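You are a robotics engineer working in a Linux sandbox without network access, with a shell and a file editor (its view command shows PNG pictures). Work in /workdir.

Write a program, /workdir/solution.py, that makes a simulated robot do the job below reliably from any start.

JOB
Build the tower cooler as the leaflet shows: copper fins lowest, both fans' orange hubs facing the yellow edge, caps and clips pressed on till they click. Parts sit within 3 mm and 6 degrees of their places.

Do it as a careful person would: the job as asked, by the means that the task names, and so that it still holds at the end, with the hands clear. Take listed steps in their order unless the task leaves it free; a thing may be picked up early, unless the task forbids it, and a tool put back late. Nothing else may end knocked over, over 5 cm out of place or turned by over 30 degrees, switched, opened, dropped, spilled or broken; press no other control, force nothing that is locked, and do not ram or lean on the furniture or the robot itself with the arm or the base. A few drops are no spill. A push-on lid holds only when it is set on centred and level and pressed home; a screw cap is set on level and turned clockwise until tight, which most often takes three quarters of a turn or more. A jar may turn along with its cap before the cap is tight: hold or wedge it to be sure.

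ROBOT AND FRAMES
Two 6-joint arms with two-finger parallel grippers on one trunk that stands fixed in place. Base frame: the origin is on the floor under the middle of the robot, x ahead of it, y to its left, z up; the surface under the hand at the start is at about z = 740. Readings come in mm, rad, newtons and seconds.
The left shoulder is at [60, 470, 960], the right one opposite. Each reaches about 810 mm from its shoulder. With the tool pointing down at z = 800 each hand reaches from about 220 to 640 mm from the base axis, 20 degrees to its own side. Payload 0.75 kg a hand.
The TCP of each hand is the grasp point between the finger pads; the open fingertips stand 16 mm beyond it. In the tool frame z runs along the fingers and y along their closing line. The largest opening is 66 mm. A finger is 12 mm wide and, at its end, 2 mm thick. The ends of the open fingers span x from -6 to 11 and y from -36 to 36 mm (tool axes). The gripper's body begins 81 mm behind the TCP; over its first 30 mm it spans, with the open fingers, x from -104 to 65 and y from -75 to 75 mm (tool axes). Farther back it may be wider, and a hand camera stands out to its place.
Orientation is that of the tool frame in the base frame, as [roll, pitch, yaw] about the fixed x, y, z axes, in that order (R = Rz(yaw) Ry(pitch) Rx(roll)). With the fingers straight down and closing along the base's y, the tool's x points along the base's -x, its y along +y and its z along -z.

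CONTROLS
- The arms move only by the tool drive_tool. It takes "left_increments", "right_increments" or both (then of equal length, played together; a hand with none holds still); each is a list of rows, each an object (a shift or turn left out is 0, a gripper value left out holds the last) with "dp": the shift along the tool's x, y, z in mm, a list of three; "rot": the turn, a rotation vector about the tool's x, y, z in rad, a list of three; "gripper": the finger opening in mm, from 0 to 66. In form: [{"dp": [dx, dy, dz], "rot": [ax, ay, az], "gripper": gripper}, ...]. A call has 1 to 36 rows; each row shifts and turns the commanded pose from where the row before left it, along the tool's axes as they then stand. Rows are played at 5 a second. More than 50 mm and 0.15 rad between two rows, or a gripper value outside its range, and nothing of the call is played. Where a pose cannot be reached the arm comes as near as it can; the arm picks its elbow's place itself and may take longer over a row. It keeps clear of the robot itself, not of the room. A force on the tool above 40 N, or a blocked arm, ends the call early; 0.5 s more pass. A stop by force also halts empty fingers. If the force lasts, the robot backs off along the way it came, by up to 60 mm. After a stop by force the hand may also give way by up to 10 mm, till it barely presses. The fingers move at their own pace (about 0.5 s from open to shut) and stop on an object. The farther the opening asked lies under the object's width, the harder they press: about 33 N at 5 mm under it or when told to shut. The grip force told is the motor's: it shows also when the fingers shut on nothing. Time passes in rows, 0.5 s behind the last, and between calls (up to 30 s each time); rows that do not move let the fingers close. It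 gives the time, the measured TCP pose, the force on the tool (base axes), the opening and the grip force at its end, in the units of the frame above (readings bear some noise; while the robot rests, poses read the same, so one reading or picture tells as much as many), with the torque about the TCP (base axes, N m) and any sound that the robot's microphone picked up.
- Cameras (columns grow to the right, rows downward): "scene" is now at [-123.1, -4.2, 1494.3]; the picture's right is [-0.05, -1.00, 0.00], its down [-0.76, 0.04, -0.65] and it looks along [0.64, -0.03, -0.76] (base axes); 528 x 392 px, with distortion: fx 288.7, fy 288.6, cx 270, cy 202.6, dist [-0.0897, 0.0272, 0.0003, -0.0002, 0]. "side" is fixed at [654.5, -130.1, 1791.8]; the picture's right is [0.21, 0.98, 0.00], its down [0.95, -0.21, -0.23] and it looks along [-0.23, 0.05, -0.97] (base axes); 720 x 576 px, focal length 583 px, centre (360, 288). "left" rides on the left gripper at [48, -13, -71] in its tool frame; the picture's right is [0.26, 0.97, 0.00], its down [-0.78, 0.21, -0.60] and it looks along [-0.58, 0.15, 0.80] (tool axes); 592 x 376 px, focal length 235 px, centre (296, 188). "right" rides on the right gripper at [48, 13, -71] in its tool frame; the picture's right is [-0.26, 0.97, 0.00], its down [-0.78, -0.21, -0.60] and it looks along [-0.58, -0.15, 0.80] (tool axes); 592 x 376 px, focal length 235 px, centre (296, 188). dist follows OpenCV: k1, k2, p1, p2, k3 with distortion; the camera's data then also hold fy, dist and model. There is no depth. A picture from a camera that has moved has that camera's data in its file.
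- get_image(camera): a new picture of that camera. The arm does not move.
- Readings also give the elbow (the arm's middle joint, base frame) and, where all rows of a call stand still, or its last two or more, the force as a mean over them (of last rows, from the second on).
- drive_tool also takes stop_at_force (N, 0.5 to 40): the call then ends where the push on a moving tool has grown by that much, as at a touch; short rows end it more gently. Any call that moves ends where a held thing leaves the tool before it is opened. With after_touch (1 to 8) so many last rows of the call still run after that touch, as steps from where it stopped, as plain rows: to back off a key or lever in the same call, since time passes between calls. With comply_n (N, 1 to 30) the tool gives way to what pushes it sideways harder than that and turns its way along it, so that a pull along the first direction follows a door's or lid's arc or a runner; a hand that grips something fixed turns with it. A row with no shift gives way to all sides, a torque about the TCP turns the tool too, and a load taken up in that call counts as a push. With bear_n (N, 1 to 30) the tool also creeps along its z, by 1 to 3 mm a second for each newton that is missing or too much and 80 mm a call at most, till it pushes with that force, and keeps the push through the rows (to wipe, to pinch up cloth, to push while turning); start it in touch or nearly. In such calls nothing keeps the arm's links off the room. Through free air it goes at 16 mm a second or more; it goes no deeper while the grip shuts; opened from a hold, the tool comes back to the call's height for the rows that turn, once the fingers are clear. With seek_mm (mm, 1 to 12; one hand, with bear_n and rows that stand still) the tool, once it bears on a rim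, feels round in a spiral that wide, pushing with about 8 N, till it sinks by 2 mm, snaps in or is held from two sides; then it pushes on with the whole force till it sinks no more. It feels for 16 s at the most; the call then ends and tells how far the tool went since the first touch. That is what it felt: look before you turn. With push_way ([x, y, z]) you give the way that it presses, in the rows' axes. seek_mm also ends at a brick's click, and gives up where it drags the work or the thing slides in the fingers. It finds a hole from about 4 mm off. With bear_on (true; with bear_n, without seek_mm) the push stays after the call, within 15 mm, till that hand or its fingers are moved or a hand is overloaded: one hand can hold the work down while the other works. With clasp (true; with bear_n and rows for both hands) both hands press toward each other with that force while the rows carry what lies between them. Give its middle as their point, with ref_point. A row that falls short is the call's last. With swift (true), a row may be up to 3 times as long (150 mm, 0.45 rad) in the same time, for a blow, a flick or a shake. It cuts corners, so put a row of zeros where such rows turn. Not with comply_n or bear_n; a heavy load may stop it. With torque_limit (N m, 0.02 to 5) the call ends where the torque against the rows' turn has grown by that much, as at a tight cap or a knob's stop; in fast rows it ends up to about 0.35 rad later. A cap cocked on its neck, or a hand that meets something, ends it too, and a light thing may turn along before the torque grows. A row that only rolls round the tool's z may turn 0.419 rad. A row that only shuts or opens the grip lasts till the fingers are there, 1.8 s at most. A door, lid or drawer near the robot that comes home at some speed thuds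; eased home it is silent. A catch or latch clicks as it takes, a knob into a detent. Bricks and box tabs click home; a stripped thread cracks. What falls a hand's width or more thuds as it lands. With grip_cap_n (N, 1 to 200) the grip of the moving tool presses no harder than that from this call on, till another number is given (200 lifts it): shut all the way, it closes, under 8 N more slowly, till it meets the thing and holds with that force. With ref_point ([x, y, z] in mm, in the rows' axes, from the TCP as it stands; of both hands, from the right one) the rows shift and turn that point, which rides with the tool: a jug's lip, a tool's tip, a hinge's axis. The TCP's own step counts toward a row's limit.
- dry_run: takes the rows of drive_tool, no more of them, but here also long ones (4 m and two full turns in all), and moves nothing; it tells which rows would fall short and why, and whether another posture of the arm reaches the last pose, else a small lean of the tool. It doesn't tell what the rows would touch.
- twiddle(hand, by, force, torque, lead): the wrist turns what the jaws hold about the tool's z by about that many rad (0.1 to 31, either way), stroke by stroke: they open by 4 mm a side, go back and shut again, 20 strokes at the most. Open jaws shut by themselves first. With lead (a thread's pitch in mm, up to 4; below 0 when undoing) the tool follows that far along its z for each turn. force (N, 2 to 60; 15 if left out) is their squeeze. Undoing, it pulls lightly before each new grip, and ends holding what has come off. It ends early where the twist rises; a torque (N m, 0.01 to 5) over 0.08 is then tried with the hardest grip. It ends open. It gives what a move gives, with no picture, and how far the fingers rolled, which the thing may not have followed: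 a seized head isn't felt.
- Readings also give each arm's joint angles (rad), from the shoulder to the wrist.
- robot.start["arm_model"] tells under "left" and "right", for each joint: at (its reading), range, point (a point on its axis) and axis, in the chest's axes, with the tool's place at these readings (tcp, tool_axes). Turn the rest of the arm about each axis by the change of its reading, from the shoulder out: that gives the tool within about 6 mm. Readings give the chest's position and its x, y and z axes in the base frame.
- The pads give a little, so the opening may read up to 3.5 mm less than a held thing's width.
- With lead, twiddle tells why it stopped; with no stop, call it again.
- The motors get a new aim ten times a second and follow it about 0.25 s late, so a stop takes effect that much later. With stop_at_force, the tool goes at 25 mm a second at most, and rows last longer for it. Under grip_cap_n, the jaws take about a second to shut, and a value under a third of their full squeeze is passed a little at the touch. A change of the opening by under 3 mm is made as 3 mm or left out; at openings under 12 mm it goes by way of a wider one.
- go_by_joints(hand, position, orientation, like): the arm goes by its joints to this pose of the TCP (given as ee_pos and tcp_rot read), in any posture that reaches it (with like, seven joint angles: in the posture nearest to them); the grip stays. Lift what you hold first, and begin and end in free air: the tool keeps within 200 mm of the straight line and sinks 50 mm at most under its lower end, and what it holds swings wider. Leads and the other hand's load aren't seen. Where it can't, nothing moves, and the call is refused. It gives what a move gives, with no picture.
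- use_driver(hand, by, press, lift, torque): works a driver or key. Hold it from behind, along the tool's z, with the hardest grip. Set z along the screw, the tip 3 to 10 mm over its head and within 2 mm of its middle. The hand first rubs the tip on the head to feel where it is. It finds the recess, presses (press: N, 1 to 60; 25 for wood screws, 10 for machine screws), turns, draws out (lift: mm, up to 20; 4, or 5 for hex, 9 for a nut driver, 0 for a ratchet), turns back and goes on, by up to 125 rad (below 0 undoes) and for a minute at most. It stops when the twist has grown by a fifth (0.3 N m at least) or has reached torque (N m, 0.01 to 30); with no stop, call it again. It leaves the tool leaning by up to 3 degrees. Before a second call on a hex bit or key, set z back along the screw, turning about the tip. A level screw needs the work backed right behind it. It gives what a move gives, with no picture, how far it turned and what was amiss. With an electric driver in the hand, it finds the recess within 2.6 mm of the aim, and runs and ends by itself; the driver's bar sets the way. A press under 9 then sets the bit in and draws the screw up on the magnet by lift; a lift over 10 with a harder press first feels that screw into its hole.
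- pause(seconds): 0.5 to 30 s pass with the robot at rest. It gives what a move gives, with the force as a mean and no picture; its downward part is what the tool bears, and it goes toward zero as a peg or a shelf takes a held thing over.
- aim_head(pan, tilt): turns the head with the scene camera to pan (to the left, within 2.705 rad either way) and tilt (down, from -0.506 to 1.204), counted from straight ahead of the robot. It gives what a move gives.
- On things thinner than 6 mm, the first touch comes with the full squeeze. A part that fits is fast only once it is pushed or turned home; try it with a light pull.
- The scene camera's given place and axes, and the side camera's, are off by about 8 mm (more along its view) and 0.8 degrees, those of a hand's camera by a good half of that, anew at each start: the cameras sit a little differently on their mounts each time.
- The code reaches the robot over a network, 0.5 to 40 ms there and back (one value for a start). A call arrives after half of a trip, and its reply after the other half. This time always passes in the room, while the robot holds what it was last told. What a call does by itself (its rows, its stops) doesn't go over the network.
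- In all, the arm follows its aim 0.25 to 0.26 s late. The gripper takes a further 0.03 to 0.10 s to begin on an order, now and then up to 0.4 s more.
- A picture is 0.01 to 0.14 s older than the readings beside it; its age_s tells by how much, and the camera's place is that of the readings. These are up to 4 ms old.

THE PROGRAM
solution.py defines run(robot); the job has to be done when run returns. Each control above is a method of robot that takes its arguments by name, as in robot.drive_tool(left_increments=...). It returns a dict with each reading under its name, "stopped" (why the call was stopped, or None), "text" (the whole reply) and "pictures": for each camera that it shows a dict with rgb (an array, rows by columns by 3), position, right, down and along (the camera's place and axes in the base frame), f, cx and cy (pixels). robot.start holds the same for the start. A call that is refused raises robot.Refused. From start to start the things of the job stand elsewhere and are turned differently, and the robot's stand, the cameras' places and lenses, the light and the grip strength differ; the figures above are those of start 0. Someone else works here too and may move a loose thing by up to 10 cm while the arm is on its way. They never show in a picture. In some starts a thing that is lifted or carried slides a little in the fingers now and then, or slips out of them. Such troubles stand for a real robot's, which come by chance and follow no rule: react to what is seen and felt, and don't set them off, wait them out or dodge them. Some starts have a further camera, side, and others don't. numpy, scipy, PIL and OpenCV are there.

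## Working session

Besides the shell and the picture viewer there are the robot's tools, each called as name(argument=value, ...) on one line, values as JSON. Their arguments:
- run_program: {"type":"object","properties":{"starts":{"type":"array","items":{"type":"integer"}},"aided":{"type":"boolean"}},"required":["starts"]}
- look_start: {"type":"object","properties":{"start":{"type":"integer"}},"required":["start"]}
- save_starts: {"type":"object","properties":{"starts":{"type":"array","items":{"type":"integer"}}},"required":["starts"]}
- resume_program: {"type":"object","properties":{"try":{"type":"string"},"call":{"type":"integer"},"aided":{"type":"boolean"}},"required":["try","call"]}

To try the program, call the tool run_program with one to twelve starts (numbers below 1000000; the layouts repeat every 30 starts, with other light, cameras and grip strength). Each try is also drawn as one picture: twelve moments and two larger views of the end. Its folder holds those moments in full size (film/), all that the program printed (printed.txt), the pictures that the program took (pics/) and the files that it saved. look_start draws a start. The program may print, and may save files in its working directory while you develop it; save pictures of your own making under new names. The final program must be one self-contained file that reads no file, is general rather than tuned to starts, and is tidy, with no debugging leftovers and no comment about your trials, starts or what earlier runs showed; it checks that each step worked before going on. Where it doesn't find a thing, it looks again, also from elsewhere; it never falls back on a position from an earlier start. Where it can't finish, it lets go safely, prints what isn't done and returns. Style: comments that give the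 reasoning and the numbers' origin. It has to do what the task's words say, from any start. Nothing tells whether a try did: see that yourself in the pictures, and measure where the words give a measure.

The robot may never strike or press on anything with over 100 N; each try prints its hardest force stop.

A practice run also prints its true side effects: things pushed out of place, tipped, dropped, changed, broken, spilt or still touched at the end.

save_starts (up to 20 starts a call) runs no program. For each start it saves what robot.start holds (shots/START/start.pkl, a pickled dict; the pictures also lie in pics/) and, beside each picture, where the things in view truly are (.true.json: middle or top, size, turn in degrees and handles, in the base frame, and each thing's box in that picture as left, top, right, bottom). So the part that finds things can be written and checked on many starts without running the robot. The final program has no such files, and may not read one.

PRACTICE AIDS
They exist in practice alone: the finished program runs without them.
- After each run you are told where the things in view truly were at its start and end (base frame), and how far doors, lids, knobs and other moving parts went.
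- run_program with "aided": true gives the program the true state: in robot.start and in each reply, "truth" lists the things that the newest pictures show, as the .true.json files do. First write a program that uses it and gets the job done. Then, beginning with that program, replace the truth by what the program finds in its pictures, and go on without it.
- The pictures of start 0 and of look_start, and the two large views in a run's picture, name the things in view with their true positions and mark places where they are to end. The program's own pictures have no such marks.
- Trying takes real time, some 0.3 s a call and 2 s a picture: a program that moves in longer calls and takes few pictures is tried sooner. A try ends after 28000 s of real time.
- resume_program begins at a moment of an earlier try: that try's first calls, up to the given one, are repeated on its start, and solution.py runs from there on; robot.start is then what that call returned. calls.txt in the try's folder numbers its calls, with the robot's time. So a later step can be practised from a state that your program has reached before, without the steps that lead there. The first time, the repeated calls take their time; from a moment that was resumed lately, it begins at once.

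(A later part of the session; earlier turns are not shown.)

run_program(starts=[147,178,180,182,186,198,202,204,207,208], aided=true)

```text
start 147: the program ran to its end; ended at 1328 s after 882 calls; force stops 0; side effects: none; picture: runs/059_start147/film.png
truly, at the start (base frame, mm): cooler core middle [546.0, 22.0, 796.0], turned -179.0 degrees; fan cradle middle [453.0, -144.0, 751.0], turned -92.0 degrees; copper fin pack middle [393.0, 164.0, 759.0], turned -97.0 degrees; copper fin pack middle [481.0, 261.0, 759.0], turned -97.0 degrees; aluminium fin pack middle [332.0, 281.0, 759.0], turned -97.0 degrees; aluminium fin pack middle [467.0, 154.0, 759.0], turned -97.0 degrees; aluminium fin pack middle [318.0, 174.0, 759.0], turned -97.0 degrees; aluminium fin pack middle [407.0, 271.0, 759.0], turned -97.0 degrees; top cover middle [389.0, -5.0, 744.0], turned -129.0 degrees; cooler fan middle [578.0, -168.0, 780.0], turned -45.0 degrees; cooler fan middle [587.0, -362.0, 780.0], turned -31.0 degrees; pipe cap middle [375.0, -332.0, 746.0], turned -95.0 degrees; pipe cap middle [651.0, -217.0, 746.0], turned 131.0 degrees; pipe cap middle [598.0, -280.0, 746.0], turned -111.0 degrees; fan clip middle [429.0, -278.0, 754.0], turned 87.0 degrees; fan clip middle [343.0, -103.0, 746.0], turned -167.0 degrees
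truly, at the end (base frame, mm): cooler core middle [359.0, -7.0, 796.0], turned -159.0 degrees; fan cradle middle [359.0, -7.0, 779.0], turned -159.0 degrees; copper fin pack middle [359.0, -7.0, 788.0], turned 21.0 degrees; copper fin pack middle [359.0, -7.0, 797.0], turned 21.0 degrees; aluminium fin pack middle [359.0, -7.0, 822.0], turned 21.0 degrees; aluminium fin pack middle [359.0, -7.0, 814.0], turned 21.0 degrees; aluminium fin pack middle [359.0, -7.0, 805.0], turned 21.0 degrees; aluminium fin pack middle [359.0, -7.0, 830.0], turned 21.0 degrees; top cover middle [359.0, -7.0, 839.0], turned -159.0 degrees; cooler fan middle [371.0, -40.0, 817.0], turned -159.0 degrees; cooler fan middle [346.0, 25.0, 817.0], turned -159.0 degrees; pipe cap middle [370.0, 11.0, 850.0], turned -137.0 degrees; pipe cap middle [347.0, -24.0, 850.0], turned -99.0 degrees; pipe cap middle [379.0, -12.0, 850.0], turned 135.0 degrees; pipe cap middle [339.0, -2.0, 850.0], turned -61.0 degrees; fan clip middle [327.0, -19.0, 856.0], turned -159.0 degrees
95 Once more, as the clip is not where it was.
405 Once more, as the right arm stopped in row 13 (right hand): the held thing left the tool.
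488 Once more, as the cap lies otherwise than it seemed.
606 Once more, as the fan does not go into its pocket.
626 Once more, as the right arm stopped in row 5 (right hand): the held thing left the tool.
732 Once more, as the fingers met something beside the clip.
824 Once more, as the right arm stopped in row 9 (right hand): the held thing left the tool.
882 built 16 cpu 127

start 178: the program ran to its end; ended at 1190 s after 787 calls; force stops 0; side effects: none; picture: runs/059_start178/film.png
truly, at the start (base frame, mm): cooler core middle [504.0, 58.0, 796.0], turned 71.0 degrees; fan cradle middle [324.0, -60.0, 751.0], turned 131.0 degrees; copper fin pack middle [428.0, 259.0, 759.0], turned -112.0 degrees; copper fin pack middle [538.0, 332.0, 759.0], turned -112.0 degrees; aluminium fin pack middle [398.0, 387.0, 759.0], turned -112.0 degrees; aluminium fin pack middle [497.0, 231.0, 759.0], turned -112.0 degrees; aluminium fin pack middle [358.0, 287.0, 759.0], turned -112.0 degrees; aluminium fin pack middle [468.0, 360.0, 759.0], turned -112.0 degrees; top cover middle [539.0, -97.0, 744.0], turned -104.0 degrees; cooler fan middle [531.0, -237.0, 780.0], turned 44.0 degrees; cooler fan middle [439.0, -99.0, 780.0], turned 114.0 degrees; pipe cap middle [391.0, -330.0, 746.0], turned -159.0 degrees; pipe cap middle [378.0, -265.0, 754.0], turned 44.0 degrees; pipe cap middle [546.0, -97.0, 754.0], turned 17.0 degrees; pipe cap middle [275.0, -170.0, 746.0], turned -145.0 degrees; fan clip middle [679.0, -202.0, 746.0], turned 128.0 degrees
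truly, at the end (base frame, mm): cooler core middle [336.0, 5.0, 796.0], turned 70.0 degrees; fan cradle middle [336.0, 5.0, 779.0], turned 71.0 degrees; copper fin pack middle [336.0, 5.0, 788.0], turned -110.0 degrees; copper fin pack middle [336.0, 5.0, 797.0], turned 70.0 degrees; aluminium fin pack middle [335.0, 4.0, 822.0], turned 71.0 degrees; aluminium fin pack middle [335.0, 4.0, 814.0], turned -110.0 degrees; aluminium fin pack middle [336.0, 5.0, 805.0], turned -109.0 degrees; aluminium fin pack middle [335.0, 4.0, 830.0], turned 70.0 degrees; top cover middle [335.0, 4.0, 839.0], turned -110.0 degrees; cooler fan middle [369.0, -6.0, 817.0], turned 71.0 degrees; cooler fan middle [303.0, 17.0, 817.0], turned 70.0 degrees; pipe cap middle [330.0, 25.0, 850.0], turned -164.0 degrees; pipe cap middle [341.0, -15.0, 850.0], turned 68.0 degrees; pipe cap middle [353.0, 16.0, 850.0], turned 40.0 degrees; pipe cap middle [318.0, -7.0, 850.0], turned -151.0 degrees; fan clip middle [347.0, 37.0, 856.0], turned 70.0 degrees
511 Once more, as the cap lies otherwise than it seemed.
516 Once more, as the cap lies otherwise than it seemed.
572 Once more, as the cap is not where it was.
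787 built 16 cpu 110

start 180: the program ran to its end; ended at 876 s after 605 calls; force stops 0; side effects: none; picture: runs/059_start180/film.png
truly, at the start (base frame, mm): cooler core middle [403.0, -77.0, 796.0], turned -84.0 degrees; fan cradle middle [518.0, -254.0, 751.0], turned -66.0 degrees; copper fin pack middle [432.0, 110.0, 759.0], turned -79.0 degrees; copper fin pack middle [485.0, 231.0, 759.0], turned -79.0 degrees; aluminium fin pack middle [338.0, 202.0, 759.0], turned -79.0 degrees; aluminium fin pack middle [506.0, 125.0, 759.0], turned -79.0 degrees; aluminium fin pack middle [359.0, 96.0, 759.0], turned -79.0 degrees; aluminium fin pack middle [411.0, 216.0, 759.0], turned -79.0 degrees; top cover middle [566.0, -87.0, 744.0], turned 158.0 degrees; cooler fan middle [311.0, -354.0, 780.0], turned -81.0 degrees; cooler fan middle [697.0, -383.0, 780.0], turned -149.0 degrees; pipe cap middle [460.0, -477.0, 754.0], turned -30.0 degrees; pipe cap middle [699.0, -233.0, 746.0], turned 47.0 degrees; pipe cap middle [387.0, -494.0, 746.0], turned -125.0 degrees; pipe cap middle [360.0, -434.0, 746.0], turned -169.0 degrees; fan clip middle [461.0, -392.0, 754.0], turned 172.0 degrees
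truly, at the end (base frame, mm): cooler core middle [377.0, -38.0, 796.0], turned -83.0 degrees; fan cradle middle [376.0, -37.0, 779.0], turned -83.0 degrees; copper fin pack middle [376.0, -38.0, 788.0], turned -83.0 degrees; copper fin pack middle [376.0, -38.0, 797.0], turned -83.0 degrees; aluminium fin pack middle [376.0, -38.0, 822.0], turned -83.0 degrees; aluminium fin pack middle [376.0, -37.0, 814.0], turned -83.0 degrees; aluminium fin pack middle [376.0, -38.0, 805.0], turned -83.0 degrees; aluminium fin pack middle [377.0, -38.0, 830.0], turned -83.0 degrees; top cover middle [377.0, -37.0, 839.0], turned -83.0 degrees; cooler fan middle [341.0, -41.0, 817.0], turned -83.0 degrees; cooler fan middle [411.0, -33.0, 817.0], turned -83.0 degrees; pipe cap middle [363.0, -22.0, 850.0], turned 24.0 degrees; pipe cap middle [390.0, -53.0, 850.0], turned 70.0 degrees; pipe cap middle [367.0, -56.0, 850.0], turned -72.0 degrees; pipe cap middle [387.0, -19.0, 850.0], turned -156.0 degrees; fan clip middle [381.0, -71.0, 856.0], turned 96.0 degrees
390 Once more, as the right arm stopped in row 7 (right hand): the held thing left the tool.
548 Once more, as the clip seems to lie where it cannot be taken.
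605 built 16 cpu 101

start 182: the program ran to its end; ended at 1129 s after 743 calls; force stops 0; side effects: none; picture: runs/059_start182/film.png
truly, at the start (base frame, mm): cooler core middle [501.0, 58.0, 796.0], turned 112.0 degrees; fan cradle middle [476.0, -90.0, 751.0], turned -92.0 degrees; copper fin pack middle [491.0, 247.0, 759.0], turned -83.0 degrees; copper fin pack middle [552.0, 363.0, 759.0], turned -83.0 degrees; aluminium fin pack middle [403.0, 345.0, 759.0], turned -83.0 degrees; aluminium fin pack middle [565.0, 256.0, 759.0], turned -83.0 degrees; aluminium fin pack middle [416.0, 238.0, 759.0], turned -83.0 degrees; aluminium fin pack middle [478.0, 354.0, 759.0], turned -83.0 degrees; top cover middle [671.0, -102.0, 744.0], turned 107.0 degrees; cooler fan middle [551.0, -282.0, 780.0], turned 92.0 degrees; cooler fan middle [327.0, -76.0, 780.0], turned 156.0 degrees; pipe cap middle [279.0, 77.0, 746.0], turned -112.0 degrees; pipe cap middle [335.0, -256.0, 746.0], turned 106.0 degrees; pipe cap middle [345.0, -206.0, 746.0], turned 73.0 degrees; pipe cap middle [614.0, -88.0, 746.0], turned 170.0 degrees; fan clip middle [681.0, -242.0, 746.0], turned -162.0 degrees
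truly, at the end (base frame, mm): cooler core middle [350.0, -10.0, 796.0], turned 166.0 degrees; fan cradle middle [350.0, -11.0, 779.0], turned 167.0 degrees; copper fin pack middle [350.0, -11.0, 788.0], turned -13.0 degrees; copper fin pack middle [350.0, -11.0, 797.0], turned -13.0 degrees; aluminium fin pack middle [350.0, -11.0, 822.0], turned -13.0 degrees; aluminium fin pack middle [350.0, -11.0, 814.0], turned -14.0 degrees; aluminium fin pack middle [350.0, -11.0, 805.0], turned -13.0 degrees; aluminium fin pack middle [350.0, -11.0, 830.0], turned -14.0 degrees; top cover middle [350.0, -11.0, 839.0], turned -13.0 degrees; cooler fan middle [341.0, -45.0, 817.0], turned 166.0 degrees; cooler fan middle [358.0, 24.0, 817.0], turned 167.0 degrees; pipe cap middle [336.0, 5.0, 850.0], turned -129.0 degrees; pipe cap middle [364.0, -26.0, 850.0], turned -104.0 degrees; pipe cap middle [370.0, -3.0, 850.0], turned 86.0 degrees; pipe cap middle [331.0, -18.0, 850.0], turned 177.0 degrees; fan clip middle [317.0, -2.0, 856.0], turned -13.0 degrees
223 Once more, as the right arm stopped in row 5 (right hand): the held thing left the tool.
382 Once more, as the left arm stopped in row 15 (left hand): the held thing left the tool.
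489 Once more, as the cap is not where it was.
743 built 16 cpu 120

start 186: the program ran to its end; ended at 1104 s after 729 calls; force stops 0; side effects: none; picture: runs/059_start186/film.png
truly, at the start (base frame, mm): cooler core middle [439.0, 14.0, 796.0], turned 80.0 degrees; fan cradle middle [419.0, -142.0, 751.0], turned -96.0 degrees; copper fin pack middle [545.0, 190.0, 759.0], turned -73.0 degrees; copper fin pack middle [585.0, 315.0, 759.0], turned -73.0 degrees; aluminium fin pack middle [441.0, 271.0, 759.0], turned -73.0 degrees; aluminium fin pack middle [616.0, 212.0, 759.0], turned -73.0 degrees; aluminium fin pack middle [473.0, 168.0, 759.0], turned -73.0 degrees; aluminium fin pack middle [513.0, 293.0, 759.0], turned -73.0 degrees; top cover middle [594.0, 48.0, 744.0], turned -30.0 degrees; cooler fan middle [554.0, -203.0, 780.0], turned -101.0 degrees; cooler fan middle [650.0, -189.0, 780.0], turned 124.0 degrees; pipe cap middle [302.0, -39.0, 746.0], turned -46.0 degrees; pipe cap middle [634.0, -103.0, 746.0], turned 31.0 degrees; pipe cap middle [341.0, 51.0, 746.0], turned -31.0 degrees; pipe cap middle [697.0, -268.0, 746.0], turned 132.0 degrees; fan clip middle [349.0, -356.0, 746.0], turned 70.0 degrees
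truly, at the end (base frame, mm): cooler core middle [370.0, 13.0, 796.0], turned 82.0 degrees; fan cradle middle [370.0, 13.0, 779.0], turned -98.0 degrees; copper fin pack middle [370.0, 13.0, 788.0], turned -98.0 degrees; copper fin pack middle [370.0, 13.0, 797.0], turned -98.0 degrees; aluminium fin pack middle [370.0, 13.0, 814.0], turned -98.0 degrees; aluminium fin pack middle [370.0, 13.0, 830.0], turned -98.0 degrees; aluminium fin pack middle [369.0, 13.0, 805.0], turned -98.0 degrees; aluminium fin pack middle [369.0, 13.0, 822.0], turned -98.0 degrees; top cover middle [370.0, 13.0, 839.0], turned -98.0 degrees; cooler fan middle [404.0, 8.0, 817.0], turned 82.0 degrees; cooler fan middle [335.0, 18.0, 817.0], turned 82.0 degrees; pipe cap middle [384.0, 28.0, 850.0], turned 48.0 degrees; pipe cap middle [360.0, 32.0, 850.0], turned 10.0 degrees; pipe cap middle [379.0, -5.0, 850.0], turned -63.0 degrees; pipe cap middle [356.0, -2.0, 850.0], turned -179.0 degrees; fan clip middle [374.0, 47.0, 856.0], turned -98.0 degrees
55 Once more, as the cap is not where it was.
129 Once more, as the core is not where it was.
631 Once more, as the right arm stopped in row 6 (right hand): the held thing left the tool.
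729 built 16 cpu 112

start 198: the program ran to its end; ended at 988 s after 670 calls; force stops 0; side effects: none; picture: runs/059_start198/film.png
truly, at the start (base frame, mm): cooler core middle [380.0, 10.0, 796.0], turned 2.0 degrees; fan cradle middle [357.0, -134.0, 751.0], turned 97.0 degrees; copper fin pack middle [502.0, 204.0, 759.0], turned -104.0 degrees; copper fin pack middle [601.0, 291.0, 759.0], turned -104.0 degrees; aluminium fin pack middle [455.0, 327.0, 759.0], turned -104.0 degrees; aluminium fin pack middle [575.0, 186.0, 759.0], turned -104.0 degrees; aluminium fin pack middle [429.0, 222.0, 759.0], turned -104.0 degrees; aluminium fin pack middle [528.0, 309.0, 759.0], turned -104.0 degrees; top cover middle [678.0, -308.0, 744.0], turned 131.0 degrees; cooler fan middle [642.0, -133.0, 780.0], turned -156.0 degrees; cooler fan middle [568.0, -10.0, 780.0], turned -160.0 degrees; pipe cap middle [667.0, -275.0, 754.0], turned 30.0 degrees; pipe cap middle [576.0, -134.0, 746.0], turned -103.0 degrees; pipe cap middle [482.0, -120.0, 746.0], turned -153.0 degrees; pipe cap middle [618.0, 38.0, 746.0], turned -175.0 degrees; fan clip middle [464.0, -379.0, 750.0], turned -59.0 degrees
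truly, at the end (base frame, mm): cooler core middle [354.0, -7.0, 796.0], turned 6.0 degrees; fan cradle middle [354.0, -7.0, 779.0], turned 6.0 degrees; copper fin pack middle [354.0, -7.0, 797.0], turned 6.0 degrees; aluminium fin pack middle [354.0, -7.0, 814.0], turned 6.0 degrees; aluminium fin pack middle [354.0, -7.0, 830.0], turned 6.0 degrees; aluminium fin pack middle [354.0, -7.0, 805.0], turned 6.0 degrees; aluminium fin pack middle [354.0, -7.0, 822.0], turned 6.0 degrees; top cover middle [354.0, -7.0, 839.0], turned -174.0 degrees; cooler fan middle [351.0, 28.0, 817.0], turned 5.0 degrees; cooler fan middle [357.0, -42.0, 817.0], turned 6.0 degrees; pipe cap middle [372.0, -17.0, 850.0], turned 85.0 degrees; pipe cap middle [336.0, 3.0, 850.0], turned -62.0 degrees; pipe cap middle [338.0, -21.0, 850.0], turned -146.0 degrees; pipe cap middle [370.0, 7.0, 850.0], turned 85.0 degrees; fan clip middle [320.0, -10.0, 856.0], turned 6.0 degrees; fan clip middle [388.0, -3.0, 856.0], turned -174.0 degrees
179 Once more, as the left arm stopped in row 21 (left hand): the held thing left the tool.
195 Once more, as the left arm stopped in row 7 (left hand): the held thing left the tool.
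316 Once more, as the cover is not where it was.
670 built 16 cpu 93

start 202: the program ran to its end; ended at 1418 s after 938 calls; force stops 0; side effects: none; picture: runs/059_start202/film.png
truly, at the start (base frame, mm): cooler core middle [537.0, 32.0, 796.0], turned -90.0 degrees; fan cradle middle [476.0, -117.0, 751.0], turned 151.0 degrees; copper fin pack middle [523.0, 202.0, 759.0], turned -95.0 degrees; copper fin pack middle [608.0, 302.0, 759.0], turned -95.0 degrees; aluminium fin pack middle [458.0, 316.0, 759.0], turned -95.0 degrees; aluminium fin pack middle [597.0, 195.0, 759.0], turned -95.0 degrees; aluminium fin pack middle [448.0, 209.0, 759.0], turned -95.0 degrees; aluminium fin pack middle [533.0, 309.0, 759.0], turned -95.0 degrees; top cover middle [602.0, -87.0, 744.0], turned -178.0 degrees; cooler fan middle [430.0, 82.0, 780.0], turned -63.0 degrees; cooler fan middle [634.0, -198.0, 780.0], turned 123.0 degrees; pipe cap middle [462.0, -252.0, 754.0], turned -61.0 degrees; pipe cap middle [446.0, -16.0, 746.0], turned -176.0 degrees; pipe cap middle [370.0, -110.0, 746.0], turned -36.0 degrees; pipe cap middle [593.0, -83.0, 754.0], turned -153.0 degrees; fan clip middle [687.0, -340.0, 746.0], turned -39.0 degrees
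truly, at the end (base frame, mm): cooler core middle [337.0, 13.0, 796.0], turned -75.0 degrees; fan cradle middle [337.0, 13.0, 779.0], turned -75.0 degrees; copper fin pack middle [337.0, 13.0, 788.0], turned -75.0 degrees; copper fin pack middle [337.0, 13.0, 797.0], turned 105.0 degrees; aluminium fin pack middle [337.0, 13.0, 814.0], turned -75.0 degrees; aluminium fin pack middle [337.0, 13.0, 830.0], turned -75.0 degrees; aluminium fin pack middle [337.0, 13.0, 805.0], turned -75.0 degrees; aluminium fin pack middle [337.0, 13.0, 822.0], turned 105.0 degrees; top cover middle [337.0, 13.0, 839.0], turned -75.0 degrees; cooler fan middle [303.0, 4.0, 817.0], turned -75.0 degrees; cooler fan middle [371.0, 22.0, 817.0], turned -75.0 degrees; pipe cap middle [345.0, 33.0, 850.0], turned -34.0 degrees; pipe cap middle [330.0, -6.0, 850.0], turned -164.0 degrees; pipe cap middle [353.0, 0.0, 850.0], turned -21.0 degrees; pipe cap middle [321.0, 27.0, 850.0], turned -143.0 degrees; fan clip middle [346.0, -20.0, 856.0], turned -75.0 degrees
169 Once more, as the core is not where it was.
258 Once more, as the core is not where it was.
417 Once more, as the left arm stopped in row 5 (left hand): the held thing left the tool.
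444 Once more, as the copper is not where it was.
604 Once more, as the right arm stopped in row 6 (right hand): the held thing left the tool.
938 built 16 cpu 152

start 204: the program ran to its end; ended at 1163 s after 800 calls; force stops 0; side effects: none; picture: runs/059_start204/film.png
truly, at the start (base frame, mm): cooler core middle [452.0, 4.0, 796.0], turned -93.0 degrees; fan cradle middle [412.0, -133.0, 751.0], turned -87.0 degrees; copper fin pack middle [388.0, 203.0, 759.0], turned -76.0 degrees; copper fin pack middle [434.0, 326.0, 759.0], turned -76.0 degrees; aluminium fin pack middle [289.0, 290.0, 759.0], turned -76.0 degrees; aluminium fin pack middle [460.0, 221.0, 759.0], turned -76.0 degrees; aluminium fin pack middle [315.0, 185.0, 759.0], turned -76.0 degrees; aluminium fin pack middle [361.0, 308.0, 759.0], turned -76.0 degrees; top cover middle [557.0, -33.0, 744.0], turned -93.0 degrees; cooler fan middle [305.0, 17.0, 780.0], turned -139.0 degrees; cooler fan middle [531.0, -146.0, 780.0], turned -23.0 degrees; pipe cap middle [368.0, -224.0, 754.0], turned -165.0 degrees; pipe cap middle [332.0, -58.0, 746.0], turned -164.0 degrees; pipe cap middle [602.0, -310.0, 746.0], turned -112.0 degrees; pipe cap middle [604.0, -95.0, 746.0], turned 13.0 degrees; fan clip middle [536.0, -254.0, 746.0], turned -159.0 degrees
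truly, at the end (base frame, mm): cooler core middle [332.0, 8.0, 796.0], turned -108.0 degrees; fan cradle middle [332.0, 8.0, 779.0], turned -107.0 degrees; copper fin pack middle [333.0, 8.0, 797.0], turned -107.0 degrees; copper fin pack middle [333.0, 8.0, 788.0], turned -107.0 degrees; aluminium fin pack middle [332.0, 8.0, 814.0], turned -107.0 degrees; aluminium fin pack middle [333.0, 8.0, 822.0], turned -107.0 degrees; aluminium fin pack middle [333.0, 8.0, 805.0], turned -107.0 degrees; aluminium fin pack middle [333.0, 9.0, 830.0], turned -107.0 degrees; top cover middle [332.0, 8.0, 839.0], turned -107.0 degrees; cooler fan middle [299.0, 19.0, 817.0], turned -107.0 degrees; cooler fan middle [366.0, -2.0, 817.0], turned -108.0 degrees; pipe cap middle [349.0, 21.0, 850.0], turned -155.0 degrees; pipe cap middle [316.0, -4.0, 850.0], turned -166.0 degrees; pipe cap middle [326.0, 28.0, 850.0], turned -71.0 degrees; pipe cap middle [339.0, -11.0, 850.0], turned 37.0 degrees; fan clip middle [343.0, 41.0, 856.0], turned -108.0 degrees
235 Once more, as the left arm stopped in row 8 (left hand): the held thing left the tool.
800 built 16 cpu 98

start 207: the program ran to its end; ended at 1272 s after 826 calls; force stops 0; side effects: none; picture: runs/059_start207/film.png
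truly, at the start (base frame, mm): cooler core middle [546.0, 22.0, 796.0], turned -179.0 degrees; fan cradle middle [453.0, -144.0, 751.0], turned -92.0 degrees; copper fin pack middle [393.0, 164.0, 759.0], turned -97.0 degrees; copper fin pack middle [481.0, 261.0, 759.0], turned -97.0 degrees; aluminium fin pack middle [332.0, 281.0, 759.0], turned -97.0 degrees; aluminium fin pack middle [467.0, 154.0, 759.0], turned -97.0 degrees; aluminium fin pack middle [318.0, 174.0, 759.0], turned -97.0 degrees; aluminium fin pack middle [407.0, 271.0, 759.0], turned -97.0 degrees; top cover middle [389.0, -5.0, 744.0], turned -129.0 degrees; cooler fan middle [578.0, -168.0, 780.0], turned -45.0 degrees; cooler fan middle [587.0, -362.0, 780.0], turned -31.0 degrees; pipe cap middle [290.0, -203.0, 746.0], turned -142.0 degrees; pipe cap middle [375.0, -332.0, 746.0], turned -95.0 degrees; pipe cap middle [651.0, -217.0, 746.0], turned 131.0 degrees; pipe cap middle [598.0, -280.0, 746.0], turned -111.0 degrees; fan clip middle [429.0, -278.0, 754.0], turned 87.0 degrees
truly, at the end (base frame, mm): cooler core middle [354.0, -7.0, 796.0], turned -165.0 degrees; fan cradle middle [354.0, -7.0, 779.0], turned -165.0 degrees; copper fin pack middle [354.0, -8.0, 788.0], turned 15.0 degrees; copper fin pack middle [354.0, -7.0, 797.0], turned 15.0 degrees; aluminium fin pack middle [353.0, -7.0, 822.0], turned 15.0 degrees; aluminium fin pack middle [353.0, -7.0, 814.0], turned 15.0 degrees; aluminium fin pack middle [354.0, -7.0, 805.0], turned 15.0 degrees; aluminium fin pack middle [354.0, -7.0, 830.0], turned 15.0 degrees; top cover middle [354.0, -7.0, 839.0], turned -165.0 degrees; cooler fan middle [363.0, -41.0, 817.0], turned -165.0 degrees; cooler fan middle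 [345.0, 26.0, 817.0], turned -165.0 degrees; pipe cap middle [367.0, 9.0, 850.0], turned -148.0 degrees; pipe cap middle [341.0, -23.0, 850.0], turned -135.0 degrees; pipe cap middle [373.0, -14.0, 850.0], turned 144.0 degrees; pipe cap middle [334.0, 0.0, 850.0], turned -67.0 degrees; fan clip middle [387.0, 2.0, 856.0], turned -164.0 degrees
95 Once more, as the clip is not where it was.
165 Once more, as the core is not where it was.
547 Once more, as the cap lies otherwise than it seemed.
671 Once more, as the right arm stopped in row 5 (right hand): the held thing left the tool.
826 built 16 cpu 121

start 208: the program ran to its end; ended at 1672 s after 979 calls; force stops 0; side effects: none; picture: runs/059_start208/film.png
truly, at the start (base frame, mm): cooler core middle [504.0, 58.0, 796.0], turned 71.0 degrees; fan cradle middle [324.0, -60.0, 751.0], turned 131.0 degrees; copper fin pack middle [428.0, 259.0, 759.0], turned -112.0 degrees; copper fin pack middle [538.0, 332.0, 759.0], turned -112.0 degrees; aluminium fin pack middle [398.0, 387.0, 759.0], turned -112.0 degrees; aluminium fin pack middle [497.0, 231.0, 759.0], turned -112.0 degrees; aluminium fin pack middle [358.0, 287.0, 759.0], turned -112.0 degrees; aluminium fin pack middle [468.0, 360.0, 759.0], turned -112.0 degrees; top cover middle [539.0, -97.0, 744.0], turned -104.0 degrees; cooler fan middle [531.0, -237.0, 780.0], turned 44.0 degrees; cooler fan middle [439.0, -99.0, 780.0], turned 114.0 degrees; pipe cap middle [391.0, -330.0, 746.0], turned -159.0 degrees; pipe cap middle [378.0, -265.0, 754.0], turned 44.0 degrees; pipe cap middle [546.0, -97.0, 754.0], turned 17.0 degrees; pipe cap middle [275.0, -170.0, 746.0], turned -145.0 degrees; fan clip middle [679.0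, -202.0, 746.0], turned 128.0 degrees
truly, at the end (base frame, mm): cooler core middle [340.0, 4.0, 796.0], turned 69.0 degrees; fan cradle middle [340.0, 3.0, 779.0], turned 69.0 degrees; copper fin pack middle [340.0, 3.0, 788.0], turned -111.0 degrees; copper fin pack middle [340.0, 4.0, 797.0], turned 69.0 degrees; aluminium fin pack middle [340.0, 4.0, 822.0], turned 70.0 degrees; aluminium fin pack middle [341.0, 4.0, 814.0], turned -111.0 degrees; aluminium fin pack middle [340.0, 4.0, 805.0], turned -111.0 degrees; aluminium fin pack middle [341.0, 4.0, 830.0], turned 69.0 degrees; top cover middle [340.0, 4.0, 839.0], turned -111.0 degrees; cooler fan middle [531.0, -237.0, 780.0], turned 44.0 degrees; cooler fan middle [439.0, -99.0, 780.0], turned 114.0 degrees; pipe cap middle [371.0, -327.0, 746.0], turned -104.0 degrees; pipe cap middle [345.0, -16.0, 850.0], turned 68.0 degrees; pipe cap middle [357.0, 15.0, 850.0], turned 41.0 degrees; pipe cap middle [323.0, -8.0, 850.0], turned -153.0 degrees; fan clip middle [679.0, -202.0, 746.0], turned 128.0 degrees
500 Once more, as the cap lies otherwise than it seemed.
510 Once more, as the fingers missed the cap.
525 Once more, as the fingers met something beside the cap.
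532 Once more, as the cap had to be pushed free.
545 Once more, as the cap had to be pushed free.
558 Once more, as the cap had to be pushed free.
571 Once more, as the cap had to be pushed free.
584 Once more, as the cap had to be pushed free.
597 Once more, as the cap had to be pushed free.
610 Once more, as the cap had to be pushed free.
623 Once more, as the cap had to be pushed free.
636 Once more, as the cap had to be pushed free.
649 Once more, as the cap had to be pushed free.
658 Once more, as the cap is not where it was.
669 Once more, as the cap lies otherwise than it seemed.
676 Once more, as the cap had to be pushed free.
689 Once more, as the cap had to be pushed free.
702 Once more, as the cap had to be pushed free.
715 Once more, as the cap had to be pushed free.
728 Once more, as the cap had to be pushed free.
739 Once more, as the cap lies otherwise than it seemed.
754 Once more, as something lies where the cap was to go.
777 Once more, as something lies where the cap was to go.
868 Once more, as the fingers met something beside the cap.
906 Once more, as the cap is not where it was.
919 Once more, as the cap had to be pushed free.
932 Once more, as the cap had to be pushed free.
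945 Once more, as the cap had to be pushed free.
958 Once more, as the cap had to be pushed free.
971 Once more, as the cap had to be pushed free.
971 FAIL the cap could not be put on
979 built 11 cpu 264
```

```bash
cd /workdir && sed -n '/^4[89][0-9] /,$p' runs/059_start208/debug.txt | cut -c1-210 | head -150; cat dev/show.py | head -40
```

```text
import sys; sys.path.insert(0,'/workdir/dev')
from off import *
run,st=int(sys.argv[1]),int(sys.argv[2]); ns=[int(a) for a in sys.argv[3:]]
L=pickle.load(open('/workdir/runs/%03d_start%d/log.pkl'%(run,st),'rb'))
ims=[]
for n in ns:
    e=next(e for e in L if e['n']>=n and e['name']=='get_image')
    d=list(e['out']['pictures'].values())[0]; im=cv2.imdecode(np.frombuffer(d['rgb'],np.uint8),1)[:,:,::-1].copy()
    cv2.putText(im,str(e['n']),(5,20),0,0.6,(0,255,255),2); ims.append(im)
ims+=[ims[0]*0]*(len(ims)%2)
cv2.imwrite('/workdir/v/a.png',np.vstack([np.hstack(ims[i:i+2]) for i in range(0,len(ims),2)]))
```

```bash
cd /workdir && cat src/j_skills.py
```

```text
# ======================================================================================
# Handling: taking a part, setting it down, and getting it into a hand that can put it on.
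# ======================================================================================
class Handler(Planner):
    def regard_load(self, arm):
        """Measure how the part sits in the fingers.  They centre it and square it up along their closing
        line, but it may have slid between them or swung about that line; that is believed only on good evidence."""
        kind, picture, tool = arm.load.kind, self.look(arm), arm.pose
        back = inv(arm.taken)

        def fitted(start, expected, spread, reaches):
            return picture.fit(SHAPES[kind], tool @ start, prior_in(back[:3, :3], spread, carry(back, TIP)), reaches, expected=tool @ expected)

        # A clip's ends are hidden or out of the picture, so where it was taken counts for more.
        fit = fitted(arm.grasp, arm.taken, (0.5, 0.4, 0.7, 0.01, 0.007, 0.02) if kind == "clip" else (1.5, 0.4, 0.7, 0.01, 0.015, 0.02), (4, 2.5, 1.5))
        print("   load", kind, round(fit.share, 2), round(fit.seen), offset(arm.grasp, inv(tool) @ fit.pose) * (1, 1, 1, 57, 57, 57))
        least = fit.share + 0.1
        for x, z, swing in lattice((0, -5, 5), (0, 4, -4), (0, -7, 7, -15, 15, -26, 26)):
            if least > 0.97:
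                break
            start = shift(*TIP + (x, 0, z)) @ turn(y=swing * DEG) @ shift(*-TIP) @ inv(back)
            other = fitted(start, start, (3, 0.4, 1.5, 0.01, 0.06, 0.02), (7, 4, 2.5, 1.5))
            merit = other.share - (abs(x) + abs(z)) / 200 - abs(swing) / 400
            if merit > least and other.seen > 0.6 * fit.seen:
                fit, least, arm.taken = other, merit, inv(tool) @ other.pose
                print("   LOAD", kind, round(fit.share, 2), round(fit.seen), offset(arm.grasp, inv(tool) @ fit.pose) * (1, 1, 1, 57, 57, 57))
        if fit.share < 0.4:
            raise Trouble("the %s sits oddly in the fingers" % kind)
        arm.grasp, arm.picture = inv(tool) @ fit.pose, picture
        return picture

    def reach_for(self, arm, part, grip, above=20):
        """Look, come nearer and look again, go down and shut the fingers.  Returns the part's pose in the tool frame."""
        planned, place = part.pose, middle(part)
        part.failed.append(grip.tool)
        self.other(arm).park()
        arm.travel(arm.drawn_in(shift(z=above - 20) @ part.pose @ grip.tool @ shift(15, 0, -70)), grip=grip.opening)
        if not self.measure(self.look(arm), part, 14, (-8, 0, 8)):
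            raise self.lose(part)
        if part.kind == "cap":      # from this far, its place is sure but not how it lies
            part.pose = shift(*middle(part) - place) @ planned
        arm.move(arm.drawn_in(shift(z=above) @ part.pose @ grip.tool))
        if not self.measure(self.look(arm), part, 5):
            raise self.lose(part)
        if part.kind == "cap" and part.pose[:3, 2] @ planned[:3, 2] < 0.97:
            raise Trouble("the cap lies otherwise than it seemed")
        T = part.pose @ grip.tool
        for height in (above - 8, 4):
            arm.move(arm.drawn_in(shift(z=height) @ T), pace=10)
        arm.move(T, pace=10, free=False)
        if (arm.pose - T)[2, 3] > 1.5:
            arm.move(shift(z=-1) @ T, pace=10, free=False)
        if (arm.pose - T)[2, 3] > 3.5:
            raise self.missed(part, "met something beside")
        miss = offset(T, arm.pose)
        arm.set_grip(0)
        print("   pick", part.kind, arm.side, "pitch %.0f skew %.0f" % (grip.pitch / DEG, grip.skew / DEG), "miss", miss[:3], "width", arm.opening, grip.hold.width, arm.reply[arm.side + "_grasp_force"])
        # The pads give, so the opening reads up to 3.5 mm less than the width; more, and a part has jammed askew.
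        if not max(grip.hold.width - 4, 0.8) < arm.opening < grip.hold.width + (0.6 if grip.skew else 2):
            if part.kind == "cap" and arm.opening < 1:      # it stands lower than it seemed
                part.pose = shift(z=TABLE + 6 - middle(part)[2]) @ part.pose
            arm.set_grip(grip.opening)
            raise self.missed(part, "missed")
        part.failed.pop()
        return shift(-miss[0], 0, -miss[2]) @ grip.held

    def missed(self, part, how):
        """Another grip is tried next.  If that fails too, the part is looked at afresh from several sides."""
        if len(part.failed) % 2 == 0:
            self.lose(part)
        return Trouble("the fingers %s the %s" % (how, part.kind))

    def pick(self, arm, part, grip):
        """Take a part.  If grips keep failing on one that may be wedged or leaning, it gets a push first."""
        way = not part.flat and len(part.failed) % 4 == 3 and self.best_shove(part)
        if way and not way.blockers:
            self.shove(way)
            raise Trouble("the %s had to be pushed free" % part.kind)
        arm.take(part, grip, self.reach_for(arm, part, grip))
        self.take_away(part)
        arm.move(arm.drawn_in(shift(z=25) @ arm.pose), pace=8)
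        self.regard_load(arm)

    def let_go(self, arm, spare):
        arm.load = None
        arm.set_grip(min(WIDEST, arm.hold.width + spare))

    def put(self, arm, goal):
        """Set the load down on the mat and see that it lies there."""
        part = arm.load
        self.other(arm).park()
        arm.travel(shift(z=22) @ goal @ inv(arm.grasp))
        with contextlib.suppress(Trouble):      # however it sits, it has to be set down
            self.regard_load(arm)
        T = goal @ inv(arm.grasp)
        arm.move(shift(z=6) @ T, pace=10)
        arm.move(shift(z=-2) @ T, pace=5, free=False)
        miss = (arm.pose @ arm.grasp - goal)[:3, 3]
        print("   put miss", miss)
        if miss[2] > 4:
            self.mat &= ~footprint(part.kind, goal, 12)
            raise Trouble("something lies where the %s was to go" % part.kind)
        part.lay(shift(*miss[:2]) @ goal, True, on_mat(part.kind, tilt_of(goal)))
        if part.kind == "cap":
            part.pose = cap_at((*middle(part)[:2], TABLE + 6), tilt_of(goal), heading(goal, 1) - np.pi / 2)
        arm.relax()
        self.loose.append(part)
        self.let_go(arm, 12)
        arm.move(shift(z=22) @ T, pace=12)
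        if not self.measure(self.look(arm), part, 8, (-6, 0, 6)):
            raise self.lose(part)

    def clear(self, way, reserved=NOWHERE, depth=0):
        """Set aside one of the things that hinder this way; whether there was any."""
        hindrances = self.lying_on(way.part) + way.blockers
        if hindrances:
            self.set_aside(hindrances[0], reserved | footprint(way.part.kind, way.part.pose, 30), depth + 1)
        return bool(hindrances)

    def move_part(self, part, find_goals, pitches=ANY_PITCH, reserved=NOWHERE, depth=0):
        """Take a part to the best of the places that find_goals() lists; whether there was a way."""
        for _ in range(5 if depth < 4 else 0):
            way = self.plan(part, find_goals(), 25, pitches)
            if way is None:
                break
            if not self.clear(way, reserved, depth):
                self.pick(way.arm, part, way.grip)
                self.put(way.arm, way.goal)
                return True
        return False

    def set_aside(self, part, reserved, depth=0):
        """Move a part to a free place outside the reserved cells.  If it is hemmed in, it is pushed clear."""
        rest = on_mat(part.kind, tilt_of(part.pose))
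        if any(self.move_part(part, lambda: self.handy_spots(part, rest, reserved, arm), ANY_PITCH, reserved, depth) for arm in self.arms[::-1]):
            return
        way = self.push_clear(part) or self.best_shove(part)
        if way is not None:
            self.shove(way)
        raise Trouble("the %s cannot be lifted out of the way" % part.kind)

    def relay(self, part, finals):
        """Set a part down where one of these (cost, arm, grip) can take it."""
        finals = sorted((final for final in finals if final[0] < np.inf), key=lambda final: final[0])
        if not finals:
            raise Failure("the %s's place on the tower is out of reach" % part.kind)
        for count in (10, 60):
            few = [final for arm in self.arms for final in [f for f in finals if f[1] is arm][:count]]
            if self.move_part(part, lambda: self.relay_spots(part, few)):
                return
        if not self.nudge(part):
            if self.set_right(part):
                raise Trouble("the %s had to be pushed free" % part.kind)
            self.dead_ends.append(middle(part))
            self.lose(part)
            raise Trouble("the %s seems to lie where it cannot be taken" % part.kind)

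    def push_along(self, way):
        """Push a part with the shut fingertips."""
        arm, (start, end) = way.arm, way.grip
        print("   push along", way.part.kind, offset(way.part.pose, way.goal) * (1, 1, 1, 57, 57, 57))
        self.other(arm).park()
        arm.travel(shift(z=25) @ start, grip=0)
        for height in (12, 5, 1):
            arm.move(shift(z=height) @ start, pace=10)
        self.lose(way.part)     # in case the push ends early
        arm.move(shift(z=1) @ end, pace=6, free=False, stop_at_force=20)      # less than would shift the tower
        arm.move(arm.drawn_in(shift(z=25) @ end), pace=10)
        self.lost.remove(way.part)
        way.part.pose = way.goal
        self.loose.append(way.part)

    def shove(self, way):
        """A push after which the part, and whatever the fingers may have brushed, has to be found again."""
        way.part.failed.append(way.grip[0])
        self.push_along(way)
        for part in {way.part, *way.blockers}:
            self.lose(part)

    def nudge(self, part):
        """Push a part at the edge of reach so that it comes nearer or turns to where it can be gripped;
        whether there was a way."""
        way = self.push_into_reach(part)
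        if way is not None and not self.clear(way):
            self.push_along(way)
            if not self.measure(self.view(way.arm, middle(part), 230) or self.look(way.arm), part, 25, range(-30, 31, 6)):
                raise self.lose(part)
        return way is not None

    def roll_up(self, way):
        """A fan that lies flat, or a cradle that lies upside down, is too wide for the fingers.  So one of them
        bears on its top, which lets the other press on its side, and they roll it over its far edge.  Neither
        slides if the two forces are about equal."""
        arm, part, (edge, hands) = way.arm, way.part, way.grip
        print("   roll up", arm.side, edge[:3, 3], heading(edge) / DEG, hands[0][:3, 2], round(way.cost))
        edge = inv(part.pose) @ edge
        self.other(arm).park()
        arm.travel(arm.drawn_in(shift(z=50) @ part.pose @ edge @ hands[0]), grip=WIDEST)
        self.measure(self.look(arm), part, 10, (-4, 0, 4))
        edge = part.pose @ edge
        part.failed.append(edge @ hands[0])
        for aside, height in ((3, 20), (3, 6), (-2, 2), (0, -3)):
            arm.move(edge @ shift(0, aside, height) @ hands[0], pace=10 if height > 5 else 4, free=height > 5)
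        try:
            arm.move(arm.pose, press=13)
            arm.set_grip(58, grip_cap_n=13)
            print("   rolled", arm.opening, arm.reply[arm.side + "_force"], arm.reply[arm.side + "_grasp_force"])
            for stage in (hands[1:2], hands[2:len(ROLL)]):
                arm.move(*(edge @ T for T in stage), press=13)
                print("   rolled", arm.opening, arm.reply[arm.side + "_force"], arm.reply[arm.side + "_grasp_force"], (arm.pose - edge @ stage[-1])[:3, 3])
                if arm.opening < 59:
                    raise Trouble("the fingers slid off the %s" % part.kind)
            arm.move(*(edge @ T for T in hands[len(ROLL):]), pace=6, press=7)
            print("   tipped", (arm.pose - edge @ hands[-1])[:3, 3])
        finally:
            self.lose(part)
            arm.relax()
            arm.set_grip(WIDEST, grip_cap_n=200)
        arm.move(shift(z=8) @ arm.pose, arm.drawn_in(shift(z=8) @ arm.pose @ shift(z=-50)), pace=10)

    def set_right(self, part):
        """One step toward making a part that fell awkwardly lie so that it can be gripped; whether there was one."""
        flat = part.kind in ("fan", "cradle") and np.ptp(corners_of(part.kind, part.pose)[:, 2]) < 40 and middle(part)[2] < TABLE + 35
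        roll = flat and self.best_roll(part, part.pose, self.room([part]))
        way = roll or (flat and self.push_to_roll(part)) or self.best_shove(part)
        if way is not None and not self.clear(way):
            if roll:
                self.roll_up(way)
            else:
                self.shove(way)
        return way is not None

    def turn_cap(self, cap):
        """Give a cap a quarter turn toward upright: take it with the hand leaning one way, and set it
        down with the hand leaning the other way.  It rocks the last 10 degrees by itself."""
        rest = shift(z=1) @ on_mat("cap", tilt_of(cap.pose) - 80)
        hemmed_in = -4 < self.leeway[cells(middle(cap))] < 16       # too near a prop for leaning fingers
        if hemmed_in or not self.move_part(cap, lambda: self.handy_spots(cap, rest), STEEP):
            self.relay(cap, [(cost, self.arms[1], grip) for cost, grip in grips(cap, STEEP[:1], False) if not grip.hold.cost])

    def fetch(self, kind, goals, rise):
        """Take a part of this kind in a grip with which it can go to one of the goals: (arm, goal)."""
        for _ in range(10):
            parts = [part for part in self.loose if part.kind == kind and not part.awkward]
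            if not parts:
                raise Failure("no %s can be found that lies fit for a grip" % kind)
            parts.sort(key=lambda part: norm(part.pose[:3, 3] - self.core.pose[:3, 3]))
            upright = [part for part in parts if tilt_of(part.pose) == 0]
            ways = [way for way in (self.plan(part, goals, rise, GENTLE, True) for part in upright) if way]
            if ways:
                way = min(ways, key=lambda way: way.cost + 80 * len(self.lying_on(way.part)))
                if not self.clear(way):
                    self.pick(way.arm, way.part, way.grip)
                    return way.arm, way.goal
            elif upright:
                self.relay(upright[0], [(cost + self.best_goal(arm, grip.held, grip.hold.width, goals, rise)[0], arm, grip)
                                        for cost, grip in grips(upright[0], GENTLE, True) if not grip.skew for arm in self.arms])
            elif kind == "cap":
                self.turn_cap(parts[0])
            else:
                taken = self.fetch_lying_clip(parts, goals, rise)
                if taken:
                    return taken
        raise Trouble("no way to take the %s" % kind)

    # ---- turning a clip upright between the two hands
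    def fetch_lying_clip(self, clips, goals, rise):
        """Returns (arm, goal), or None after a step that only prepares the way."""
        def last_leg(taker):
            options = [(abs(pitch) + self.best_goal(taker, grip.held, OVER_BAR.width, goals, rise)[0], grip)
                       for pitch in GENTLE for grip in (Grip(OVER_BAR, flip, pitch * DEG) for flip in (0, np.pi))]
            return sorted((option for option in options if option[0] < np.inf), key=lambda option: option[0])[:3]

        onward = {giver: last_leg(self.other(giver)) for giver in self.arms}
        givers = [giver for giver in self.arms if onward[giver]]
        ways = [Way(cost + onward[giver][0][0] + 80 * len(self.lying_on(clip)), clip, giver, grip, None, blockers)
                for giver in givers for clip in clips for cost, grip, blockers in self.picks(giver, clip, GENTLE, True)]
        for way in sorted(ways, key=lambda way: way.cost)[:8]:
            _, pose, grip = self.meeting(way.arm, way.grip.held, onward[way.arm])
            if pose is not None:
                if self.clear(way):
                    return None
                self.pick(way.arm, way.part, way.grip)
                self.hand_over(way.arm, pose, grip)
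                taker = self.other(way.arm)
                return taker, self.best_goal(taker, grip.held, OVER_BAR.width, goals, rise)[1]
        return self.relay(clips[0], [(cost + onward[giver][0][0], giver, grip) for giver in givers
                                     for cost, grip in grips(clips[0], GENTLE, True) if not grip.skew and grip.hold.cost < 6])

    def meeting(self, giver, held, options):
        """Where the other hand can take the clip over with one of these (cost, grip): (cost, the clip's pose, grip)."""
        taker, best = self.other(giver), (np.inf, None, None)
        giving = carry(inv(held), hand_points(22))
        for cost, grip in options:
            if cKDTree(giving).query(carry(grip.tool, hand_points(grip.opening)))[0].min() < 9:
                continue
            # The giver's fingers should not stand between the taker's camera and the socket.
            cost += 10 * (carry(grip.held @ inv(held), TIP)[0] > 0)
            for yaw, roll, _ in lattice(np.arange(0, 360, 20), (35, 45, 55), 0):
                axes = turn(z=yaw * DEG) @ turn(y=roll * DEG)
                # Each hand keeps to its own side.
                if (axes @ (inv(held) - grip.tool))[1, 2] * np.sign(giver.shoulder[1]) < -1.1:
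                    for place in lattice((330, 380, 430), (-80, 0, 80), TABLE + 210):
                        pose = shift(*place) @ axes
                        T, U = pose @ inv(held), pose @ grip.tool
                        if giver.reaches(T, 25) and taker.reaches(U, 25):
                            total = cost + posture_cost(giver, T) + posture_cost(taker, U) + abs(roll - 45) / 5 + abs(place[1]) / 40
                            best = min(best, (total, pose, grip), key=lambda item: item[0])
        return best

    def hand_over(self, giver, pose, grip):
        """One hand holds the clip out, turned by half a right angle, and the other takes it from
        the side that is to be its top."""
        taker, clip = self.other(giver), giver.load
        print("   meeting", giver.side, pose[:3, 3], heading(pose) / DEG, lean(pose) / DEG)
        giver.travel(pose @ inv(giver.grasp))
        self.regard_load(giver)
        pose = giver.pose @ giver.grasp
        # From afar the taker sees both ends of the bar.  The giver's fingers keep it square about its x.
        taker.travel(pose @ grip.tool @ shift(22, 0, -85), grip=grip.opening)
        for spread, slides in (((4, 4, 3, 0.008, 0.025, 0.06), (0, -6, 6)), ((1.5, 0.4, 0.5, 0.003, 0.01, 0.02), (0,))):
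            picture = taker.look()
            fit = max((picture.fit(SHAPES["clip"], pose @ shift(y=slide), spread, (10, 6, 4, 2.5, 1.5), [(finger_shape(giver.opening), giver.pose)], pose)
                       for slide in slides), key=lambda fit: fit.share)
            print("   sees", round(fit.share, 2), round(fit.seen), offset(pose, fit.pose) * (1, 1, 1, 57, 57, 57))
            if fit.share > 0.45:
                pose = fit.pose
            taker.move(pose @ grip.tool @ shift(z=-20), pace=15)
        T = pose @ grip.tool
        for back in (12, 7, 3, 0):
            taker.move(T @ shift(z=-back), pace=8)
        miss = offset(T, taker.pose)
        taker.set_grip(0)
        print("   took", miss * (1, 1, 1, 57, 57, 57), taker.opening)
        if not -4 < taker.opening - grip.hold.width < 2:
            taker.set_grip(grip.opening)
            raise Trouble("the handover missed")
        taker.take(clip, grip, shift(-miss[0], 0, -miss[2]) @ grip.held)
        self.let_go(giver, 12)
        giver.move(giver.pose @ shift(z=-60), pace=15)
        giver.park()
        self.regard_load(taker)
```

```bash
cd /workdir && head -c 600 runs/059_start208/debug.txt; echo; grep -n "lies otherwise" runs/059_start208/debug.txt | head -3; ls runs/059_start208 | head -80 | tr '\n' ' '
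```

```text
   7    mount 0.93 [ 1.88 -0.18 -1.46  0.32  0.12  0.02]
   7    mount 0.92 [ 1.88 -0.18 -1.49  0.37  0.13  0.05]
   7    mount 0.93 [ 1.87 -0.2  -1.52  0.36  0.12  0.04]
  14    mount 0.94 [ 7.26 -2.14 -7.88 -0.06  0.09 -0.14]
  14    mount 0.88 [ 7.27 -2.13 -7.88 -0.05  0.12 -0.14]
  14    mount 0.85 [ 7.25 -2.1  -7.85  0.04  0.11 -0.06]
  63    survey core [501.11  56.99 740.22] 0 2.08 0.0
  63    survey cradle [321.39 -60.81 739.82] 0 1.44 0.0
  63    survey cover [536.48 -98.25 739.63] 0 4.24 0.0
  63    survey copper [425.38 258.51 755.1 ] 0 1.1 0.0
  63    survey copper [535.33 331.12 7
247: 500 Once more, as the cap lies otherwise than it seemed.
298: 669 Once more, as the cap lies otherwise than it seemed.
318: 739 Once more, as the cap lies otherwise than it seemed.
calls.txt debug.txt film film.png log.pkl pics printed.txt solution.py state_231.pkl state_256.pkl state_281.pkl state_305.pkl state_329.pkl state_354.pkl state_378.pkl state_419.pkl state_447.pkl state_472.pkl state_496.pkl state_63.pkl state_971.pkl 
```

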